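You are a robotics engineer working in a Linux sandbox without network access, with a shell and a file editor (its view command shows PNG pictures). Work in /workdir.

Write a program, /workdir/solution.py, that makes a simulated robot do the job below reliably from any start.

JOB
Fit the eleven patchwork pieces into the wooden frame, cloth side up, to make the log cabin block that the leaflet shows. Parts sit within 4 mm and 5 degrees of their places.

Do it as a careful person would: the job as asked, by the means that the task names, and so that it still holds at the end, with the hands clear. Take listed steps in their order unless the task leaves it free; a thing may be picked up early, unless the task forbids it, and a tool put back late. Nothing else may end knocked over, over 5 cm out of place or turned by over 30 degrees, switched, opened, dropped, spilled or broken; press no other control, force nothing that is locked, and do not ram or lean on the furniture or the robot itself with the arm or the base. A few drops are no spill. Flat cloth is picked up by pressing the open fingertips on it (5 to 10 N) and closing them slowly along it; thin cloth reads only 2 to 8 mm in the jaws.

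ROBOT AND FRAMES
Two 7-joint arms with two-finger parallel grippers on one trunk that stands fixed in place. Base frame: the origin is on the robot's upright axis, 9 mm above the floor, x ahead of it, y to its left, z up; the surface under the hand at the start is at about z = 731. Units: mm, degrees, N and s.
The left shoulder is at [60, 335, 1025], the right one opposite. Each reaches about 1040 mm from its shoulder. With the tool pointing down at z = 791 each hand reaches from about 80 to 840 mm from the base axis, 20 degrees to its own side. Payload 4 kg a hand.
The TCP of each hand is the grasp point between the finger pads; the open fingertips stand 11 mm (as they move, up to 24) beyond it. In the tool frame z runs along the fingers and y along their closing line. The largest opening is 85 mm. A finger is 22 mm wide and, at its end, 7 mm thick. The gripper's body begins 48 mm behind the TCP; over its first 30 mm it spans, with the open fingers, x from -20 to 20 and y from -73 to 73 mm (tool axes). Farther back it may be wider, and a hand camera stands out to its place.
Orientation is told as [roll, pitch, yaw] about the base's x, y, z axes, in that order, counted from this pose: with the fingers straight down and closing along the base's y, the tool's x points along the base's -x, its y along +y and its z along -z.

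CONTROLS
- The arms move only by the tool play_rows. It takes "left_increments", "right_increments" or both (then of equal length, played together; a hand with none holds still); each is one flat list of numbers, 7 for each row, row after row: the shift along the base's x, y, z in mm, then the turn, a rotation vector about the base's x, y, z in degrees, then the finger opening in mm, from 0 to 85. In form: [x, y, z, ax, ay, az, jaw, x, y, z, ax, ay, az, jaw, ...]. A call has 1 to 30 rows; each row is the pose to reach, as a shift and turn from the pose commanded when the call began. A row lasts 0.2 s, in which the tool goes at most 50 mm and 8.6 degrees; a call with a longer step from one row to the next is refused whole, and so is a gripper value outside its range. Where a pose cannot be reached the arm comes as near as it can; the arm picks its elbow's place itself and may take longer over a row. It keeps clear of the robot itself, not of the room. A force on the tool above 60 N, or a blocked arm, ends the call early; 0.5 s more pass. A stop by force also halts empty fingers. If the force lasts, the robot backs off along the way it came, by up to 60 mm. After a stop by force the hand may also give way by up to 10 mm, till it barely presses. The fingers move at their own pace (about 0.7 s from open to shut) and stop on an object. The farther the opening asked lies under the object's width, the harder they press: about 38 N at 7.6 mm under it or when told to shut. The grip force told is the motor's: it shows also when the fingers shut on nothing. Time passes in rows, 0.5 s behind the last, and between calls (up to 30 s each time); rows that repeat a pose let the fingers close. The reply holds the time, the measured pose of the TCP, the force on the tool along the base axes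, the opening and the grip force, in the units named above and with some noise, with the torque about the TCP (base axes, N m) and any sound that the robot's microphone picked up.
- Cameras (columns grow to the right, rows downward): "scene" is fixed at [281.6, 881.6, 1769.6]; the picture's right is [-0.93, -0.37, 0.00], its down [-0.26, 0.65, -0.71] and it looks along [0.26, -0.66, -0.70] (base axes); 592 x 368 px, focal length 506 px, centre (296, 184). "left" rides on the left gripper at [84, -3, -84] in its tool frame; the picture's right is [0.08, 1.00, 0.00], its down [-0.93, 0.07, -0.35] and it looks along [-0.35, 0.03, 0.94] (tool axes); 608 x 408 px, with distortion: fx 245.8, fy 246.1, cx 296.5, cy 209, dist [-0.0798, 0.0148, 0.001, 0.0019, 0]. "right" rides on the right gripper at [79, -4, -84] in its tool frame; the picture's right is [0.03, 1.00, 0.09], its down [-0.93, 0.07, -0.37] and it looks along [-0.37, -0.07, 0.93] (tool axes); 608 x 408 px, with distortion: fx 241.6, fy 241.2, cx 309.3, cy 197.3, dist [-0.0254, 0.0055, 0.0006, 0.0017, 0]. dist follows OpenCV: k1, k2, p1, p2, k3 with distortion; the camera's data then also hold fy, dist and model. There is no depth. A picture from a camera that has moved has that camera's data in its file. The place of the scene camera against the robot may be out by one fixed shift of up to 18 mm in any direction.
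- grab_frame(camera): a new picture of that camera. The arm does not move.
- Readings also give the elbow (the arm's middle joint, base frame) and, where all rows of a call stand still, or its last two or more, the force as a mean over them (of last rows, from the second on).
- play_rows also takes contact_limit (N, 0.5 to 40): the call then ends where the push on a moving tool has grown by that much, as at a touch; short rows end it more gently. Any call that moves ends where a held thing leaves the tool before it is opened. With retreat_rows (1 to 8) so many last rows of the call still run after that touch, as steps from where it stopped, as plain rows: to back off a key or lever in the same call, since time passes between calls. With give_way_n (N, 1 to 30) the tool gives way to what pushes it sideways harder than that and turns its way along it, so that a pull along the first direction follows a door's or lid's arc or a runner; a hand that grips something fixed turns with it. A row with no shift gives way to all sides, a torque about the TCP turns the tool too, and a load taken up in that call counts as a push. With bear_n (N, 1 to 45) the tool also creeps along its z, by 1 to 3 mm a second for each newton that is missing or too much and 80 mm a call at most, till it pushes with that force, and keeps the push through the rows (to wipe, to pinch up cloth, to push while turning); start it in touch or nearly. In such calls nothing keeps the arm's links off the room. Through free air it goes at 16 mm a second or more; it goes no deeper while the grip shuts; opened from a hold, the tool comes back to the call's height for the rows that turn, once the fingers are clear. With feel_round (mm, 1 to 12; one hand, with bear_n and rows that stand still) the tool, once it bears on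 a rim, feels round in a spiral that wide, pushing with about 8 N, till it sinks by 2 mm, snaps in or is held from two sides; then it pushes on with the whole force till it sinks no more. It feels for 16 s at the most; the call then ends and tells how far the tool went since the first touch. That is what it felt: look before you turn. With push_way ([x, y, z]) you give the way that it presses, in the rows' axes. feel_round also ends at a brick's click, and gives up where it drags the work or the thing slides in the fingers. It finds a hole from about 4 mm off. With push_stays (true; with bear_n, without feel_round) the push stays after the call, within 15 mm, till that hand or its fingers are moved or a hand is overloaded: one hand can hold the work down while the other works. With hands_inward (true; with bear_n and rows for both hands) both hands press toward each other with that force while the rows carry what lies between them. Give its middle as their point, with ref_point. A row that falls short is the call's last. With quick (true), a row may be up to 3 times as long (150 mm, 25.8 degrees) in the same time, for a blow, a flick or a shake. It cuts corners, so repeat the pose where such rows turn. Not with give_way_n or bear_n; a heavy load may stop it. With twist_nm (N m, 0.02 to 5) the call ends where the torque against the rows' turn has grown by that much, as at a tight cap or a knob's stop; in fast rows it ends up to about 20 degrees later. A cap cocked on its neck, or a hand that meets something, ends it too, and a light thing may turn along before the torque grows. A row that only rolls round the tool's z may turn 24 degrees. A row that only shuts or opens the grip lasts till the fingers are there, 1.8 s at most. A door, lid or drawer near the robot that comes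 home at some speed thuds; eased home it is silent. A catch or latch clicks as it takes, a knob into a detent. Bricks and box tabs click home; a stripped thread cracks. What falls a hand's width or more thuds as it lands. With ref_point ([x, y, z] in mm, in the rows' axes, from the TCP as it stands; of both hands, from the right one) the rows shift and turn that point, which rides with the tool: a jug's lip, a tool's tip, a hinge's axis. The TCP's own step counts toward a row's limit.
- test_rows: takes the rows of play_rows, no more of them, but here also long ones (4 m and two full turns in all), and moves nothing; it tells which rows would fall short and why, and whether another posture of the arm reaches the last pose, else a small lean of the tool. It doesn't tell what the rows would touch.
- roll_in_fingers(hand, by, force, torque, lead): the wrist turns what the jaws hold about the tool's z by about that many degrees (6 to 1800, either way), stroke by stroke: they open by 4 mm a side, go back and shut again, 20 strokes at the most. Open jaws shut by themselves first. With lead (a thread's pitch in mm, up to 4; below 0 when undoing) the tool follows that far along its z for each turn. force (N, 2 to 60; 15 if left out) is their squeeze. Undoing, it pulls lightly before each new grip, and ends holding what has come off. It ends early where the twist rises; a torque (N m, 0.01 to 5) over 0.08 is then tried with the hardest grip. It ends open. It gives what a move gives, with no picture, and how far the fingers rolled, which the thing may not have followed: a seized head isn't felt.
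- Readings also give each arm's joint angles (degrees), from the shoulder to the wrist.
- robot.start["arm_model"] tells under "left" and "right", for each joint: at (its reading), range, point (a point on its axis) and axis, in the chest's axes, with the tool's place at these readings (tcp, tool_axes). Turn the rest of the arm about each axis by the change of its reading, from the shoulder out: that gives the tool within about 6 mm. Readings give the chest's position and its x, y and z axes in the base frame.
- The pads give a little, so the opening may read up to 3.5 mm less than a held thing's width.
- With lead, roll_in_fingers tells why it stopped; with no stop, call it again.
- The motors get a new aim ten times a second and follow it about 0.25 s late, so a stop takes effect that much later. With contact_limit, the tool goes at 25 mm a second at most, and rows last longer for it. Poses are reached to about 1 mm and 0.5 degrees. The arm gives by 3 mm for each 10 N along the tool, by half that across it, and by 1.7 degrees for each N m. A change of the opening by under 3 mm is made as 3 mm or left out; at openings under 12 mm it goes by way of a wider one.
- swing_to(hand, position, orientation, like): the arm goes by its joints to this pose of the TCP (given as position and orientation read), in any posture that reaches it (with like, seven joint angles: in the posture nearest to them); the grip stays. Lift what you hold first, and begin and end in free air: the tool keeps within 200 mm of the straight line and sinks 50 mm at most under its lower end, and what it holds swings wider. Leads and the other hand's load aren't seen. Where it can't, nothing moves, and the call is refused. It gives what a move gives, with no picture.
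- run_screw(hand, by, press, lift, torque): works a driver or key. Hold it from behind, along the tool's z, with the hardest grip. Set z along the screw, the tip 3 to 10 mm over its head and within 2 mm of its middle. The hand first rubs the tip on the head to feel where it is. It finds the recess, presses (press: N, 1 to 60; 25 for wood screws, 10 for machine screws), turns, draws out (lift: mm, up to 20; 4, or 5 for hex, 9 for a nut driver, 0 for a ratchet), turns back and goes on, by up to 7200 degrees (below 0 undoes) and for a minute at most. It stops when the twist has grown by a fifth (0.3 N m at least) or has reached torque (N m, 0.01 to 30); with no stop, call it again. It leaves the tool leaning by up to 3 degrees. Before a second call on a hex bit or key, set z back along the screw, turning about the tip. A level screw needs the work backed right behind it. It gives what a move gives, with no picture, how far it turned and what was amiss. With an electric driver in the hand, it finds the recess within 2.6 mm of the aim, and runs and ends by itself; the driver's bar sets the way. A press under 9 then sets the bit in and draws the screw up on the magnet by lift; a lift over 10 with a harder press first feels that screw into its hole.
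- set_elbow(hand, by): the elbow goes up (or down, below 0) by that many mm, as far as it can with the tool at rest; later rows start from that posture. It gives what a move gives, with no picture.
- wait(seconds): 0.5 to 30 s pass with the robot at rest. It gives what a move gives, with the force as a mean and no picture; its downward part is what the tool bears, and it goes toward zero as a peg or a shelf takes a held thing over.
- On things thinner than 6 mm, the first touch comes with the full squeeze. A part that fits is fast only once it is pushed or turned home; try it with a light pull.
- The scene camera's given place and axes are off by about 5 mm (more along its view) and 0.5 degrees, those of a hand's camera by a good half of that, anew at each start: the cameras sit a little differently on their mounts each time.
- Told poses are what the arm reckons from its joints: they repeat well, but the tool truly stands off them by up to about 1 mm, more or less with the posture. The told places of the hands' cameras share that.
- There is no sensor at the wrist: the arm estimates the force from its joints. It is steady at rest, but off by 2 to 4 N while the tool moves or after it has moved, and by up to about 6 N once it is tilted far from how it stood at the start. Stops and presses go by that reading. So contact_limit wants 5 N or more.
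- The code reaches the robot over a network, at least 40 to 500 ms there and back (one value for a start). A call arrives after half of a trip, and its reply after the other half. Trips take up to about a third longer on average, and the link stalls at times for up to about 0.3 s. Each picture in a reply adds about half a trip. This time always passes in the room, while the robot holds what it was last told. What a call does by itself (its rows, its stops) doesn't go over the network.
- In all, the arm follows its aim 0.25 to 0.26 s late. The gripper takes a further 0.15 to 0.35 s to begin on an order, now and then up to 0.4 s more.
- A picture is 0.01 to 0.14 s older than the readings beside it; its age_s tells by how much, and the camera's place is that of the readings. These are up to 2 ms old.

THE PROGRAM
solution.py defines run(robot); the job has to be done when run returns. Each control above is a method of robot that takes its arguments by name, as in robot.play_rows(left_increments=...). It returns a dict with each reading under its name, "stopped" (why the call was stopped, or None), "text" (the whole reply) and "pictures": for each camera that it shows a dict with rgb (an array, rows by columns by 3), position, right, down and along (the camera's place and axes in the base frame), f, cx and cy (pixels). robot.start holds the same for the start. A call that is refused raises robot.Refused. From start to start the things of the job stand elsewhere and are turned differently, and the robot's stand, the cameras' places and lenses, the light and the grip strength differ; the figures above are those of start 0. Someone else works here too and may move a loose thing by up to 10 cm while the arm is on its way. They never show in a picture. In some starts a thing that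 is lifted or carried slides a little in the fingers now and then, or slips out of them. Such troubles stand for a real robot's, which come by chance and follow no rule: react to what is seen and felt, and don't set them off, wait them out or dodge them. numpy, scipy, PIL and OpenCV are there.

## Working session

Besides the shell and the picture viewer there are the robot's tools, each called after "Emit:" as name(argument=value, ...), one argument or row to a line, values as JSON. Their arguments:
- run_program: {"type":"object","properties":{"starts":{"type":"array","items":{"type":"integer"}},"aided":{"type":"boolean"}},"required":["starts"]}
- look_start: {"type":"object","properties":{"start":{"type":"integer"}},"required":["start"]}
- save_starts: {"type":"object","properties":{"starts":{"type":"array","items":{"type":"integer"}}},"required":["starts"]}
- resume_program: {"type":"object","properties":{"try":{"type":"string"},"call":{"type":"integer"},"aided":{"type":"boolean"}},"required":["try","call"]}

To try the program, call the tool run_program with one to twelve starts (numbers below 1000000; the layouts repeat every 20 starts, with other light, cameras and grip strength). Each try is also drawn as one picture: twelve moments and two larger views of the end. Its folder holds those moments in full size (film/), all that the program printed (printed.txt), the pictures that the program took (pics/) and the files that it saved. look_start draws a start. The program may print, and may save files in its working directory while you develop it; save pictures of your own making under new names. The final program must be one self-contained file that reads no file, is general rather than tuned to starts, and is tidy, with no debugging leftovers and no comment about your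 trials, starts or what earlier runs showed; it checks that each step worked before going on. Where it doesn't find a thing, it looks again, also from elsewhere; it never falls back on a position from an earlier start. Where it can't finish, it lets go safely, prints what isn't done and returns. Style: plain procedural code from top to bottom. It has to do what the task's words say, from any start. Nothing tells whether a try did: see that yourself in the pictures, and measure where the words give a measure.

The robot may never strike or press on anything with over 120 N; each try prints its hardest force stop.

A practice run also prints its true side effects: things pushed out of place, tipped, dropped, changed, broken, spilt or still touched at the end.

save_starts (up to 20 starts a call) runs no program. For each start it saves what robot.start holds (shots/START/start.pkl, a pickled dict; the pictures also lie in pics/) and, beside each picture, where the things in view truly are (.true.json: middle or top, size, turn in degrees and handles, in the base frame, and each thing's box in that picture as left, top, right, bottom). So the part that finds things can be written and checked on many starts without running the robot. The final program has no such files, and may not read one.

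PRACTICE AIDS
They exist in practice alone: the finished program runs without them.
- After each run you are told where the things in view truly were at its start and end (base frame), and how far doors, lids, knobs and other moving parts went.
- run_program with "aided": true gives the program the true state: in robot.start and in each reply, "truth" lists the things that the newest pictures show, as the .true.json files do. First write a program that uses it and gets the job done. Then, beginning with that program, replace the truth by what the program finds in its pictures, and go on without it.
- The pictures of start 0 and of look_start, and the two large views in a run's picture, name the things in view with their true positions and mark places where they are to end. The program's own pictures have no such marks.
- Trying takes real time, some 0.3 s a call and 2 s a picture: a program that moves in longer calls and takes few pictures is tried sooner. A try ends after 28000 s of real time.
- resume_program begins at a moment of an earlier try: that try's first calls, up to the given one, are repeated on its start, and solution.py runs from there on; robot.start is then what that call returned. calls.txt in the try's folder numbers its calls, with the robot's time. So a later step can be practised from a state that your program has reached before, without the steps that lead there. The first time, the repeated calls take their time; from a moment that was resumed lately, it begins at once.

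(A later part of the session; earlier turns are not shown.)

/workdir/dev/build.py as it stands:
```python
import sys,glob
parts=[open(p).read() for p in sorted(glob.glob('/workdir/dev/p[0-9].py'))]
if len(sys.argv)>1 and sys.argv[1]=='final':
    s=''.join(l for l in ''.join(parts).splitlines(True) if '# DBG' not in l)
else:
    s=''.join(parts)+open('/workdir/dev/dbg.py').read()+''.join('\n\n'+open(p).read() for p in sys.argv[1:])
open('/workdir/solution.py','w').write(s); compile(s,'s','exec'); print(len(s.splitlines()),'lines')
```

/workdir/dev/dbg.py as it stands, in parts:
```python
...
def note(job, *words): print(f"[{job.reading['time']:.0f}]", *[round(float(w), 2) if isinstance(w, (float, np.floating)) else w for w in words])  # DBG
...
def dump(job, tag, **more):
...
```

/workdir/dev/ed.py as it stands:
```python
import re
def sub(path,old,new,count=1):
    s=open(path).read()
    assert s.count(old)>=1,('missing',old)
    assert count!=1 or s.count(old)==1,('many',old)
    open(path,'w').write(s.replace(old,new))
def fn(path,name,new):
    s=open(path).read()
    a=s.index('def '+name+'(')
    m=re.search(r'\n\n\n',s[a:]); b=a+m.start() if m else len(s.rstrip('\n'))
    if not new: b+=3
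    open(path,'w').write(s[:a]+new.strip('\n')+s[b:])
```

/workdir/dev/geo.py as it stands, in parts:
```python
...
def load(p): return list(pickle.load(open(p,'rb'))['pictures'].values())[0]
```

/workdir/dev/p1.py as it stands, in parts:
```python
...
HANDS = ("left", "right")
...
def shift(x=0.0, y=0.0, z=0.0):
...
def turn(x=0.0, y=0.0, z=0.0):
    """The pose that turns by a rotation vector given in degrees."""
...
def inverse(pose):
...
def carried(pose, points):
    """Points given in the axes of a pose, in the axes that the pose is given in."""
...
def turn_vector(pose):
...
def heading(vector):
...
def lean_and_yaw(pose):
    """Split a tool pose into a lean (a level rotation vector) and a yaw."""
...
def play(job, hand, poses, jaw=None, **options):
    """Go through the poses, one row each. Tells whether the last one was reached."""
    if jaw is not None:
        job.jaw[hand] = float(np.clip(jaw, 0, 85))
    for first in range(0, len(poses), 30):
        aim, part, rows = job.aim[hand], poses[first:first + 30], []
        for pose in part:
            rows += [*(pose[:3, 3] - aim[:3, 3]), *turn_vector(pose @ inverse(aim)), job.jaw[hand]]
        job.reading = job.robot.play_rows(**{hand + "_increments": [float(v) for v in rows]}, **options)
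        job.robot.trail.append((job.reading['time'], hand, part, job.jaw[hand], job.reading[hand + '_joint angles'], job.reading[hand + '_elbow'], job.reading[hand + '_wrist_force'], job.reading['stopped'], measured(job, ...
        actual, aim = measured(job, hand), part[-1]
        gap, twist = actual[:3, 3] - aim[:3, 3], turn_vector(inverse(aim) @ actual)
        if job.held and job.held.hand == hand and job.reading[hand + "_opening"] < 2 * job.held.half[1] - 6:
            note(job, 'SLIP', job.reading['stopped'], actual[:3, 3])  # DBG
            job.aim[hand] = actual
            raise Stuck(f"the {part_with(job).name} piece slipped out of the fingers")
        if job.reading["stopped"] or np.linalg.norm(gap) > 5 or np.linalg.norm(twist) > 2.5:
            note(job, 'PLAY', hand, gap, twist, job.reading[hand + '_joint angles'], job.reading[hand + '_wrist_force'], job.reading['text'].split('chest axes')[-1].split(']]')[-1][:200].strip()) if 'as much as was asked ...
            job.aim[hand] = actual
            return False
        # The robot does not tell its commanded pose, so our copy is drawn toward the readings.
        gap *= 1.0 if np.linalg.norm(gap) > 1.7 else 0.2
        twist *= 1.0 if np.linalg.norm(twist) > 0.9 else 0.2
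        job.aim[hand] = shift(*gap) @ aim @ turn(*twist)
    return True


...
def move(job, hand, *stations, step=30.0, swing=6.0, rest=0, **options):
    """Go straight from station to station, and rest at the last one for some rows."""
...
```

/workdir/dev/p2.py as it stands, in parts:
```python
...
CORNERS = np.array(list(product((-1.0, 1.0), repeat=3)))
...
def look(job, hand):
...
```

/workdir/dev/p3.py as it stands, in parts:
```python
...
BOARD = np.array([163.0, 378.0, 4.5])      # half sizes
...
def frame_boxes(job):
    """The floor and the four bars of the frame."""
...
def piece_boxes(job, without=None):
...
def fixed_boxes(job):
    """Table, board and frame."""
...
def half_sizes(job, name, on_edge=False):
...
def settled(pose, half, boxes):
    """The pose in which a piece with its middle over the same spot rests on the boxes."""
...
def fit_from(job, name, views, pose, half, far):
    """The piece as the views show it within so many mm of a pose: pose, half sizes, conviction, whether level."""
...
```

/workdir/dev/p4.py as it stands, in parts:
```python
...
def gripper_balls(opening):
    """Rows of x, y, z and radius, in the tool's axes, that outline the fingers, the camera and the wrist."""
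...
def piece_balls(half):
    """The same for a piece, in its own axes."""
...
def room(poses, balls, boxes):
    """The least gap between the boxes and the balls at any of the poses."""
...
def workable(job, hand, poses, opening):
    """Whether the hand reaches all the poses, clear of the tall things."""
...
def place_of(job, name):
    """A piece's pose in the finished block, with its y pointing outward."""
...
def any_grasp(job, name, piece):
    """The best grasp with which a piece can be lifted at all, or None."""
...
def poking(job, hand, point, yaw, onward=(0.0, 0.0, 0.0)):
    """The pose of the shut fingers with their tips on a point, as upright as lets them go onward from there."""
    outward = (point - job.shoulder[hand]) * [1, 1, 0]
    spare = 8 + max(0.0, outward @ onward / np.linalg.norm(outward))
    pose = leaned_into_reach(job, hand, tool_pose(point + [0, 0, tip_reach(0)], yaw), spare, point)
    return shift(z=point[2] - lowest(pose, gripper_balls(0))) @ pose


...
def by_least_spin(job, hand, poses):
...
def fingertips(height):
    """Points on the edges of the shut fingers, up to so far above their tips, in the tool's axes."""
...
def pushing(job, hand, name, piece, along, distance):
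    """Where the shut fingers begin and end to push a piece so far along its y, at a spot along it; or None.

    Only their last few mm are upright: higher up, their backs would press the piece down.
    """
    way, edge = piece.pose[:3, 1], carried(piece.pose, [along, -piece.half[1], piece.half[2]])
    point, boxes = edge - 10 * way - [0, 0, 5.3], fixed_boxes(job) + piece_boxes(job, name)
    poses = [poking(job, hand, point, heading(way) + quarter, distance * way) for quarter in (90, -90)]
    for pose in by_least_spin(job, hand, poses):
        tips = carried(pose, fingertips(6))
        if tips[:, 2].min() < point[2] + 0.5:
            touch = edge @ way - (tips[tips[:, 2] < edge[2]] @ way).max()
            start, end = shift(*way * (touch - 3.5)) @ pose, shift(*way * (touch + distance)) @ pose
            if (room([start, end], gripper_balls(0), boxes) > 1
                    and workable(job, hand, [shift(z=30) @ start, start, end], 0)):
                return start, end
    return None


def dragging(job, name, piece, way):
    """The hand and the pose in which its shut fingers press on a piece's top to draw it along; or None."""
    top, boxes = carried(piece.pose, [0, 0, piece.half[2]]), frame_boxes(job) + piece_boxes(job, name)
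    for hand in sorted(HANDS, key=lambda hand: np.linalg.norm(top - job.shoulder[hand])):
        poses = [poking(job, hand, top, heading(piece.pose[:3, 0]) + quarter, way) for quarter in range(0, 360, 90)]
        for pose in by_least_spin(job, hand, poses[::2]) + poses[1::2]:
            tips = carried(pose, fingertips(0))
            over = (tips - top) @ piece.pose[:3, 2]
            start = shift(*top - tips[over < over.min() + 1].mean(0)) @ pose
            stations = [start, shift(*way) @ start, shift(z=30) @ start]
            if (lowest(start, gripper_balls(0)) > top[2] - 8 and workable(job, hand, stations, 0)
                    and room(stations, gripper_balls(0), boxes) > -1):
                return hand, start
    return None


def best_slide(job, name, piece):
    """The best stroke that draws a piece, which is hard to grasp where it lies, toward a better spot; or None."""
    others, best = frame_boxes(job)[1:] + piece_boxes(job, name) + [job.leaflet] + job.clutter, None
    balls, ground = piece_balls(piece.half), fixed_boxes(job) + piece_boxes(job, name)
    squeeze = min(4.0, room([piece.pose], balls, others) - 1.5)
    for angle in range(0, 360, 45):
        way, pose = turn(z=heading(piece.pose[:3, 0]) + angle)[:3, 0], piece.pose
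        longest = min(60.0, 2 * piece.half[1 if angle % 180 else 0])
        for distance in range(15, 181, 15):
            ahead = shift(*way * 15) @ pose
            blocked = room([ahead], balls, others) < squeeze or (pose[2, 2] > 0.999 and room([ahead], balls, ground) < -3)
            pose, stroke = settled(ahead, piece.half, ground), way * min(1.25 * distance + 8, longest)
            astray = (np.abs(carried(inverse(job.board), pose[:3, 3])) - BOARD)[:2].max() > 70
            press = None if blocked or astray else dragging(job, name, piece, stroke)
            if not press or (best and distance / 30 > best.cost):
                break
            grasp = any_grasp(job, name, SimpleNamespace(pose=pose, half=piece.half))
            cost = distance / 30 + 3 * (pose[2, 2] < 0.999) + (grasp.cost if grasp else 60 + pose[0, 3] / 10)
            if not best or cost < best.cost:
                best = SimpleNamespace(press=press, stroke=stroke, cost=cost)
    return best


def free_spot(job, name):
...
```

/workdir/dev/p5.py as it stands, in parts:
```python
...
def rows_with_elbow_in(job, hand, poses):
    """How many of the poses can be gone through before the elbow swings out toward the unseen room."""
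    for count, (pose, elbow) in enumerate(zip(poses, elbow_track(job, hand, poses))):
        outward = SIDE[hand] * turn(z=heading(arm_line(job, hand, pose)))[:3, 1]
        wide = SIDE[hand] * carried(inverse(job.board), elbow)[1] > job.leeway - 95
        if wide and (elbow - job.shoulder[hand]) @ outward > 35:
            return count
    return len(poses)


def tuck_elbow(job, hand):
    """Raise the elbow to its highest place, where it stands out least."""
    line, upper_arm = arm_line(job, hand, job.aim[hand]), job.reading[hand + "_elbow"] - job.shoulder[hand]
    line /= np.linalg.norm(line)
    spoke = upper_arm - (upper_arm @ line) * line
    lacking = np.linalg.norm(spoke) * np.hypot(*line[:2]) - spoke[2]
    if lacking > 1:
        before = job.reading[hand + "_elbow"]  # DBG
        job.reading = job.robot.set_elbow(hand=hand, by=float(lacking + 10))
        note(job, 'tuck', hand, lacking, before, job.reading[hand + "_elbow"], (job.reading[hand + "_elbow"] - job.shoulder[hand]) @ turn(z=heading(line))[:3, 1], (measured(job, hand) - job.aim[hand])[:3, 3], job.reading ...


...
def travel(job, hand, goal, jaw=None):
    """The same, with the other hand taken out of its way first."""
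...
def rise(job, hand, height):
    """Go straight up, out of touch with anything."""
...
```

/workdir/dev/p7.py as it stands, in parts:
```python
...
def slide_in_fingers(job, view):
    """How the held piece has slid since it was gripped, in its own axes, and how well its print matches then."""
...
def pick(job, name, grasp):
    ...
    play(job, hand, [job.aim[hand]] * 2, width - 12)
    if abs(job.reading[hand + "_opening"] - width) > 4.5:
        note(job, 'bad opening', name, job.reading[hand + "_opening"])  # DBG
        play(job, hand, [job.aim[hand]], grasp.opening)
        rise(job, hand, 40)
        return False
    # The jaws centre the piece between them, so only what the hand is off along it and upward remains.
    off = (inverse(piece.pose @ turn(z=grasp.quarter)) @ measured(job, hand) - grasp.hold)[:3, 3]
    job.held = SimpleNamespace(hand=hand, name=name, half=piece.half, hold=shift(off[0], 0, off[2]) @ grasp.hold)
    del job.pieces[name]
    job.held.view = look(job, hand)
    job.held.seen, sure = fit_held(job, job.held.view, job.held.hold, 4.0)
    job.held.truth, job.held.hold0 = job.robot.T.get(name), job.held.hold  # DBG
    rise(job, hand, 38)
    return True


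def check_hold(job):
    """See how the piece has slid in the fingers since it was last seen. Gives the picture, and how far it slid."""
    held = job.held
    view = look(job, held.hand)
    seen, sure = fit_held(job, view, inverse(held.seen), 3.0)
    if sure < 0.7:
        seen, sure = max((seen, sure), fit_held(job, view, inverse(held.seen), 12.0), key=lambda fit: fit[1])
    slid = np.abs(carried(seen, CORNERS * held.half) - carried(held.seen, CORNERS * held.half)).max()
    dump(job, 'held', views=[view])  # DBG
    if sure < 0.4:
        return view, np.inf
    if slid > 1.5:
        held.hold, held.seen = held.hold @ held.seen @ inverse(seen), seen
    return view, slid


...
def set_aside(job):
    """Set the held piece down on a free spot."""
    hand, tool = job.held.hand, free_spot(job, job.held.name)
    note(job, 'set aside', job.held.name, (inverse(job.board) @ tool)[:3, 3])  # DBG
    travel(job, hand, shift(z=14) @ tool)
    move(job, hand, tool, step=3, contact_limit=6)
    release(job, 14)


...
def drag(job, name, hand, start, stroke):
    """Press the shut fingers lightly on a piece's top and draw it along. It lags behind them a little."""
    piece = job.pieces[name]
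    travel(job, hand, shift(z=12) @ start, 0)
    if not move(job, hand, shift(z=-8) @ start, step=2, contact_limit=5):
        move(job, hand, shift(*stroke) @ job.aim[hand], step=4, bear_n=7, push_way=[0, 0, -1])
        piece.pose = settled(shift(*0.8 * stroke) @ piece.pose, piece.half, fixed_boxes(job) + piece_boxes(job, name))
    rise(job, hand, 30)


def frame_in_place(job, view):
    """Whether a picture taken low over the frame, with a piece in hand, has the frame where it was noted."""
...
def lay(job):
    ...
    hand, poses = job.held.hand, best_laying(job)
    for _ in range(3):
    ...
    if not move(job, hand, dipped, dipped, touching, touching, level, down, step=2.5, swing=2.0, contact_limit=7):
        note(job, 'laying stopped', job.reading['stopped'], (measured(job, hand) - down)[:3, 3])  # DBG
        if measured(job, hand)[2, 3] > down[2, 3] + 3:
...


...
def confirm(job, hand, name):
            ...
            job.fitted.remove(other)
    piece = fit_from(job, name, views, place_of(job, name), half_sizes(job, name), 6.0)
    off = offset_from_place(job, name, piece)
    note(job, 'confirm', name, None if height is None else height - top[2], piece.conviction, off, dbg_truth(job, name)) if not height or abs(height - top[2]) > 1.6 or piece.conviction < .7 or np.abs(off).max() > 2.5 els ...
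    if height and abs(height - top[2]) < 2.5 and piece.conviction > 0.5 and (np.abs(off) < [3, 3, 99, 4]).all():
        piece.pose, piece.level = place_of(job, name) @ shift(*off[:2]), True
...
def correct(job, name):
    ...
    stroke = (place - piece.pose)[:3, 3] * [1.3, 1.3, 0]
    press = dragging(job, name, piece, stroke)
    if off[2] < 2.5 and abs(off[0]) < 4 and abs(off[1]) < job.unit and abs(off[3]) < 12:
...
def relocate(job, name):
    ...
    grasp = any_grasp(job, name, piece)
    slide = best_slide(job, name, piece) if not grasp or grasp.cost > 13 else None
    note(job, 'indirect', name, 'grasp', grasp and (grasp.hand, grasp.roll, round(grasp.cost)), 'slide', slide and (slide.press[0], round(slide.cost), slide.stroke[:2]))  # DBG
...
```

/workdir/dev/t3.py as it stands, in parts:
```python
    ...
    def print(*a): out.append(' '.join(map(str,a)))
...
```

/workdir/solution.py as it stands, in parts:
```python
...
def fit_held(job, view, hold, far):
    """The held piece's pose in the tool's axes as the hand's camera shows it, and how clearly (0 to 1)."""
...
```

```bash
cd /workdir && export OMP_NUM_THREADS=1; cat > dev/e.py <<'E'
from ed import *
fn('dev/p7.py','check_hold','''
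def check_hold(job):
    """Note how the piece sits in the fingers now. Gives the picture, and how far it slid since the last look."""
    held = job.held
    view, corners = look(job, held.hand), CORNERS * held.half
    slide, match = slide_in_fingers(job, view)
    note(job, 'slid', held.name, slide[:3, 3], turn_vector(slide)[1], match) if match < .5 or np.abs(slide[:2, 3]).max() > 1 or slide[2, 3] < -4.5 else None  # DBG
    dump(job, 'held', views=[view]) if match < .5 else None  # DBG
    if match < 0.3:
        return view, np.inf
    before, held.hold = held.hold, inverse(slide) @ held.first_hold
    return view, np.abs(carried(before @ inverse(held.hold), corners) - corners).max()
''')
sub('dev/p7.py','''    job.held = SimpleNamespace(hand=hand, name=name, half=piece.half, hold=shift(off[0], 0, off[2]) @ grasp.hold)
    del job.pieces[name]
    job.held.view = look(job, hand)
    job.held.seen, sure = fit_held(job, job.held.view, job.held.hold, 4.0)
    job.held.truth, job.held.hold0 = job.robot.T.get(name), job.held.hold  # DBG
''','''    hold = shift(off[0], 0, off[2]) @ grasp.hold
    job.held = SimpleNamespace(hand=hand, name=name, half=piece.half, hold=hold, first_hold=hold, view=look(job, hand))
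    del job.pieces[name]
    job.held.truth = job.robot.T.get(name)  # DBG
''')
sub('dev/p7.py','''    travel(job, hand, shift(z=14) @ tool)
    move(job, hand, tool, step=3, contact_limit=6)
''','''    travel(job, hand, shift(z=16) @ tool)
    spot = tool @ inverse(job.held.hold)
    check_hold(job)
    move(job, hand, spot @ job.held.hold, step=3, contact_limit=6)
''')
sub('dev/p5.py','''@ outward > 35:''','''@ outward > 65:''')
sub('dev/p5.py','''        before = job.reading[hand + "_elbow"]  # DBG
''','')
s=open('dev/p5.py').read(); open('dev/p5.py','w').write(''.join(l for l in s.splitlines(True) if "note(job, 'tuck'" not in l))
sub('dev/p4.py','''            start, end = shift(*way * (touch - 3.5)) @ pose, shift(*way * (touch + distance)) @ pose
            if (room([start, end], gripper_balls(0), boxes) > 1
                    and workable(job, hand, [shift(z=30) @ start, start, end], 0)):
                return start, end
''','''            for spare in (3.5, 2.7, 2.0, 1.4):
                start, end = shift(*way * (touch - spare)) @ pose, shift(*way * (touch + distance)) @ pose
                if (room([start, end], gripper_balls(0), boxes) > spare - 1
                        and workable(job, hand, [shift(z=30) @ start, start, end], 0)):
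                    return start, end
''')
sub('dev/p4.py','''    spare = 8 + max(0.0''','''    spare = 12 + max(0.0''')
fn('dev/p4.py','dragging','''
def dragging(job, name, piece, way):
    """The hand and the pose in which its shut fingers press on a piece's top to draw it along; or None."""
    top, boxes = carried(piece.pose, [0, 0, piece.half[2]]), frame_boxes(job) + piece_boxes(job, name)
    for hand in sorted(HANDS, key=lambda hand: np.linalg.norm(top - job.shoulder[hand])):
        onward = way * (way @ (top - job.shoulder[hand]) > 0) + [14, 0, 0]
        poses = [poking(job, hand, top, heading(piece.pose[:3, 0]) + quarter, onward) for quarter in range(0, 360, 90)]
        for pose in by_least_spin(job, hand, poses[::2]) + poses[1::2]:
            tips = carried(pose, fingertips(0))
            over = (tips - top) @ piece.pose[:3, 2]
            start = shift(*top - tips[over < over.min() + 1].mean(0)) @ pose
            stations = [start, shift(*way) @ start, shift(z=30) @ start]
            if (np.linalg.norm(lean_and_yaw(start)[0]) < 36 and workable(job, hand, stations, 0)
                    and room(stations, gripper_balls(0), boxes) > -1):
                return hand, start
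    return None
''')
fn('dev/p4.py','best_slide','''
def best_slide(job, name, piece):
    """The best stroke that draws a piece, which is hard to grasp where it lies, toward a better spot; or None."""
    others, best = frame_boxes(job)[1:] + piece_boxes(job, name) + [job.leaflet] + job.clutter, None
    balls, ground = piece_balls(piece.half), fixed_boxes(job) + piece_boxes(job, name)
    squeeze = min(4.0, room([piece.pose], balls, others) - 1.5)
    for angle in range(0, 360, 45):
        way, pose = turn(z=heading(piece.pose[:3, 0]) + angle)[:3, 0], piece.pose
        longest = min(60.0, 2 * piece.half[1 if angle % 180 else 0])
        for distance in range(15, 181, 15):
            ahead = shift(*way * 15) @ pose
            pose, stroke = settled(ahead, piece.half, ground), way * min(1.25 * distance + 10, longest)
            blocked = room([ahead], balls, others) < squeeze or (ahead[2, 2] > 0.9999 and (pose - ahead)[2, 3] > 1)
            astray = (np.abs(carried(inverse(job.board), pose[:3, 3])) - BOARD)[:2].max() > 70
            press = None if blocked or astray else dragging(job, name, piece, stroke)
            if not press or (best and distance / 30 > best.cost):
                break
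            grasp = any_grasp(job, name, SimpleNamespace(pose=pose, half=piece.half))
            cost = distance / 30 + 3 * (pose[2, 2] < 0.999) + (grasp.cost if grasp else np.inf)
            if cost < (best.cost if best else np.inf):
                best = SimpleNamespace(press=press, stroke=stroke, cost=cost)
    return best
''')
sub('dev/p7.py','''    piece = fit_from(job, name, views, place_of(job, name), half_sizes(job, name), 6.0)
''','''    fits = [fit_from(job, name, views, place_of(job, name) @ shift(y=y), half_sizes(job, name), 7.0) for y in (0, -14)]
    piece = max(fits, key=lambda fit: fit.conviction)
''')
sub('dev/p7.py','''piece.conviction > 0.5 and''','''piece.conviction > 0.4 and''')
sub('dev/p7.py','''piece.conviction < .7 or''','''piece.conviction < .6 or''')
sub('dev/p7.py','''    rise(job, hand, 30)


def frame_in_place''','''    rise(job, hand, 45)


def frame_in_place''')
E
PYTHONPATH=dev python3 dev/e.py; python3 dev/build.py; cat > dev/t7.py <<'E'
from lib import *
d=pickle.load(open(sorted(glob.glob('runs/015_start7/d*held.pkl'))[0],'rb')); job=d['job']
for n in ('pink','orange'):
    t=time.time(); p=job.pieces[n]; s=best_slide(job,n,p); print(n,s and (s.press[0],lean_and_yaw(s.press[1]),s.stroke,s.cost),time.time()-t)
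E
python3 dev/t7.py
```

```text
1913 lines
pink ('right', (array([  2.95, -17.76]), np.float64(-93.07911568508487)), array([-31.39,   1.69,   0.  ]), np.float64(3.3125)) 7.326901435852051
orange ('left', (array([  2.29, -13.81]), np.float64(151.4661766107954)), array([-13.73, -25.26,   0.  ]), np.float64(1.1521003403501546)) 20.44610333442688
```

Emit:
run_program(
  starts=[7,2,18],
  aided=true,
)

```text
start 7: the program ran to its end; ended at 908 s after 388 calls; force stops 0; side effects: none; picture: runs/016_start7/film.png
truly, at the start (base frame, mm): red patchwork square middle [510.0, 118.0, 762.0], turned 34.0 degrees; cream patchwork square middle [526.0, 288.0, 762.0], turned -104.0 degrees; yellow patchwork strip middle [741.0, -116.0, 762.0], turned -22.0 degrees; green patchwork strip middle [813.0, 379.0, 762.0], turned 4.0 degrees; teal patchwork strip middle [728.0, 217.0, 762.0], turned -172.0 degrees; pink patchwork strip middle [848.0, -204.0, 759.0], turned 86.0 degrees; white patchwork strip middle [646.0, 353.0, 762.0], turned 4.0 degrees; blue patchwork strip middle [538.0, -179.0, 762.0], turned 90.0 degrees; purple patchwork strip middle [697.0, -194.0, 762.0], turned -37.0 degrees; orange patchwork strip middle [825.0, 459.0, 758.0], turned 151.0 degrees; beige patchwork strip middle [654.0, -325.0, 760.0], turned 163.0 degrees; wooden block frame middle [669.0, 68.0, 761.0], turned -89.0 degrees; red-edged project board middle [669.0, 68.0, 749.0], turned -89.0 degrees
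truly, at the end (base frame, mm): red patchwork square middle [681.0, 80.0, 767.0], turned 2.0 degrees; cream patchwork square middle [682.0, 49.0, 767.0], turned -178.0 degrees; yellow patchwork strip middle [650.0, 64.0, 767.0], turned 92.0 degrees; green patchwork strip middle [667.0, 113.0, 767.0], turned 2.0 degrees; teal patchwork strip middle [715.0, 83.0, 767.0], turned -88.0 degrees; pink patchwork strip middle [683.0, 18.0, 767.0], turned -178.0 degrees; white patchwork strip middle [619.0, 65.0, 767.0], turned -88.0 degrees; blue patchwork strip middle [664.0, 145.0, 767.0], turned 2.0 degrees; purple patchwork strip middle [746.0, 83.0, 767.0], turned 92.0 degrees; orange patchwork strip middle [684.0, -13.0, 767.0], turned -178.0 degrees; beige patchwork strip middle [587.0, 63.0, 767.0], turned 92.0 degrees; pattern binder middle [910.0, -428.0, 914.0], turned -85.0 degrees
[106] bearings 0.82 31.43 [668.6  67.4 753.2] missing [] ('binder out by', -7)
[129] indirect beige grasp ('right', 0, 0) slide None
[149] set aside beige [ -37.4 -350.    28.8]
[153] SLIP stopped in row 12 (right hand): the held thing left the tool; the commanded pose is now the measured one [ 640.6 -306.9  834.3]
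Trouble: the beige piece slipped out of the fingers
[161] indirect beige grasp ('right', 0, 0) slide None
[176] set aside beige [ -37.5 -350.    28.3]
[211] slid beige [ 0.  -0.  -4.7] 2.2 0.8
[214] slid beige [ 0.1 -0.  -4.7] 2.18 0.8
[253] indirect orange grasp None slide ('left', 1, array([-13.8, -25.2]))
[285] PLAY left [-4.5 -1.8 -9.8] [-0.7 -0.6 -0.1] [-6.7, 65.2, 4.6, 37.8, -4.5, 63.2, 38.6] [-0.9, 0.3, -1.1] 
[534] indirect pink grasp None slide ('right', 3, array([-31.4,   1.5]))
[553] PLAY right [-3.1  0.8 -7.8] [-0.7 -0.1  0. ] [13.2, 62.7, 12.0, 44.7, -13.1, 55.7, -96.1] [-0.6, 1.2, -0.3] 
[557] indirect pink grasp ('right', 10, 6) slide None
[571] set aside pink [ -52.1 -203.5   30.2]
All eleven pieces are fitted.

start 2: the program ran to its end; ended at 717 s after 356 calls; force stops 0; side effects: none; picture: runs/016_start2/film.png
truly, at the start (base frame, mm): red patchwork square middle [532.0, -344.0, 757.0], turned -137.0 degrees; cream patchwork square middle [587.0, 37.0, 757.0], turned -129.0 degrees; yellow patchwork strip middle [670.0, -285.0, 757.0], turned 22.0 degrees; green patchwork strip middle [720.0, 176.0, 757.0], turned -23.0 degrees; teal patchwork strip middle [765.0, -314.0, 757.0], turned -164.0 degrees; pink patchwork strip middle [839.0, 121.0, 757.0], turned -151.0 degrees; white patchwork strip middle [544.0, -251.0, 757.0], turned 49.0 degrees; blue patchwork strip middle [881.0, 249.0, 757.0], turned -85.0 degrees; purple patchwork strip middle [692.0, -382.0, 757.0], turned 1.0 degrees; orange patchwork strip middle [722.0, 225.0, 757.0], turned 161.0 degrees; beige patchwork strip middle [759.0, -483.0, 756.0], turned 26.0 degrees; pattern binder middle [828.0, -627.0, 911.0], turned -91.0 degrees
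truly, at the end (base frame, mm): red patchwork square middle [735.0, -69.0, 762.0], turned -100.0 degrees; cream patchwork square middle [729.0, -103.0, 762.0], turned -100.0 degrees; yellow patchwork strip middle [701.0, -82.0, 762.0], turned 80.0 degrees; green patchwork strip middle [725.0, -36.0, 762.0], turned -10.0 degrees; teal patchwork strip middle [768.0, -78.0, 762.0], turned -100.0 degrees; pink patchwork strip middle [725.0, -134.0, 762.0], turned 170.0 degrees; white patchwork strip middle [670.0, -75.0, 762.0], turned 80.0 degrees; blue patchwork strip middle [732.0, -6.0, 762.0], turned 170.0 degrees; purple patchwork strip middle [799.0, -83.0, 762.0], turned -100.0 degrees; orange patchwork strip middle [720.0, -165.0, 762.0], turned 170.0 degrees; beige patchwork strip middle [640.0, -70.0, 762.0], turned 80.0 degrees; pattern binder middle [828.0, -627.0, 911.0], turned -91.0 degrees
[91] bearings 0.82 31.4 [718.  -84.  747.8] missing [] ('binder out by', -5)
[106] indirect beige grasp ('right', 5, 2) slide None
[116] set aside beige [-202.1  -31.6   19.6]
[284] indirect blue grasp None slide ('left', 4, array([-31.3,  -2.9]))
[306] PLAY left [-4.   0.1 -7.8] [-0.3 -0.  -0. ] [8.2, 63.7, 5.8, 44.6, -6.4, 49.8, 81.2] [0.7, 0.4, 0.0] 
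[310] indirect blue grasp ('left', 10, 8) slide None
[321] set aside blue [-111.6  171.    32.4]
All eleven pieces are fitted.

start 18: the program ran to its end; ended at 840 s after 365 calls; force stops 0; side effects: none; picture: runs/016_start18/film.png
truly, at the start (base frame, mm): red patchwork square middle [548.0, -180.0, 751.0], turned 128.0 degrees; cream patchwork square middle [540.0, 302.0, 751.0], turned -84.0 degrees; yellow patchwork strip middle [834.0, -105.0, 751.0], turned -80.0 degrees; green patchwork strip middle [780.0, 330.0, 751.0], turned -100.0 degrees; teal patchwork strip middle [777.0, -229.0, 751.0], turned -178.0 degrees; pink patchwork strip middle [667.0, 136.0, 751.0], turned 36.0 degrees; white patchwork strip middle [669.0, 207.0, 751.0], turned 23.0 degrees; blue patchwork strip middle [562.0, -276.0, 751.0], turned -12.0 degrees; purple patchwork strip middle [610.0, 324.0, 751.0], turned 133.0 degrees; orange patchwork strip middle [742.0, -306.0, 751.0], turned -176.0 degrees; beige patchwork strip middle [736.0, -358.0, 751.0], turned -172.0 degrees; wooden block frame middle [684.0, -22.0, 750.0], turned -84.0 degrees; red-edged project board middle [684.0, -22.0, 738.0], turned -84.0 degrees
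truly, at the end (base frame, mm): red patchwork square middle [696.0, -4.0, 756.0], turned -174.0 degrees; cream patchwork square middle [701.0, -38.0, 756.0], turned -173.0 degrees; yellow patchwork strip middle [665.0, -24.0, 756.0], turned 96.0 degrees; green patchwork strip middle [677.0, 26.0, 756.0], turned -174.0 degrees; teal patchwork strip middle [731.0, -3.0, 756.0], turned -84.0 degrees; pink patchwork strip middle [704.0, -71.0, 756.0], turned 6.0 degrees; white patchwork strip middle [633.0, -28.0, 756.0], turned 96.0 degrees; blue patchwork strip middle [673.0, 58.0, 756.0], turned 6.0 degrees; purple patchwork strip middle [763.0, 2.0, 756.0], turned -84.0 degrees; orange patchwork strip middle [707.0, -103.0, 756.0], turned -174.0 degrees; beige patchwork strip middle [601.0, -32.0, 756.0], turned -84.0 degrees
[100] bearings 0.83 32.39 [684.5 -22.  742.3] missing [] ('binder out by', 1)
[524] indirect yellow grasp None slide ('right', 20, array([18.4, 26.7]))
[539] PLAY right [-3.3  3.1 -6. ] [0.6 0.4 0.1] [15.4, 71.7, -9.8, 28.4, 10.8, 57.4, 79.8] [-1.1, -0.3, -0.1] 
[544] indirect yellow grasp ('left', -10, 29) slide ('right', 20, array([-10.1,  59.1]))
[561] PLAY right [-3.4  4.2 -8.1] [ 0.7  0.5 -0.1] [19.6, 71.4, -9.6, 29.3, 12.7, 57.0, 74.2] [0.5, -1.2, 1.0] 
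[565] indirect yellow grasp ('left', 10, 18) slide ('right', 8, array([-10.5,  59.1]))
[584] PLAY right [-3.7  3.1 -7.4] [0.1 0.2 0. ] [23.0, 71.7, -10.1, 29.4, 13.9, 54.3, 70.3] [-0.4, 0.2, -0.2] 
[593] indirect yellow grasp ('left', 5, 14) slide ('left', 7, array([-10.3,  59.1]))
[612] set aside yellow [-50.4 173.4  36.3]
All eleven pieces are fitted.
```

```bash
cd /workdir && export OMP_NUM_THREADS=1; python3 dev/trail.py 016; cat > dev/e.py <<'E'
from ed import *
sub('dev/p7.py','''    rise(job, hand, 45)
''','''    job.quiet = True  # DBG
    rise(job, hand, 45)
    job.quiet = False  # DBG
''')
sub('dev/p1.py',"""and 'bear_n' not in options else""","""and 'bear_n' not in options and not getattr(job, 'quiet', 0) else""")
sub('dev/p1.py',"""note(job, 'SLIP', job.reading['stopped'], actual""","""note(job, 'SLIP', str(job.reading['stopped'])[:17], actual""")
sub('dev/p7.py',"""slide[2, 3] < -4.5""","""slide[2, 3] < -5.5""")
sub('dev/p7.py',"""note(job, 'laying stopped', job.reading['stopped'], (""","""note(job, 'laying stopped', job.held.name, str(job.reading['stopped'])[:17], job.reading[hand + '_wrist_force'], (""")
E
PYTHONPATH=dev python3 dev/e.py; python3 dev/build.py
```

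```text
016_start18 [('binder', [(90, 114), (116, 119), (116, 121)]), ('leaflet', [(12, 608), (21, 537), (21, 539)])] j2 24.5 j1 64.8 j3 51.6 elbow y -338.0 z 1093.1 F 9.0
016_start2 [('binder', [(44, 106), (44, 113), (44, 114)]), ('leaflet', [(70, 452), (76, 510), (77, 508)])] j2 24.4 j1 43.1 j3 48.2 elbow y -458.0 z 1112.0 F 8.0
016_start7 [('binder', [(72, 546), (72, 549), (72, 552)]), ('leaflet', [(34, 701), (37, 703), (39, 705)])] j2 23.8 j1 39.9 j3 49.1 elbow y -482.0 z 1130.3 F 11.0
1915 lines
```

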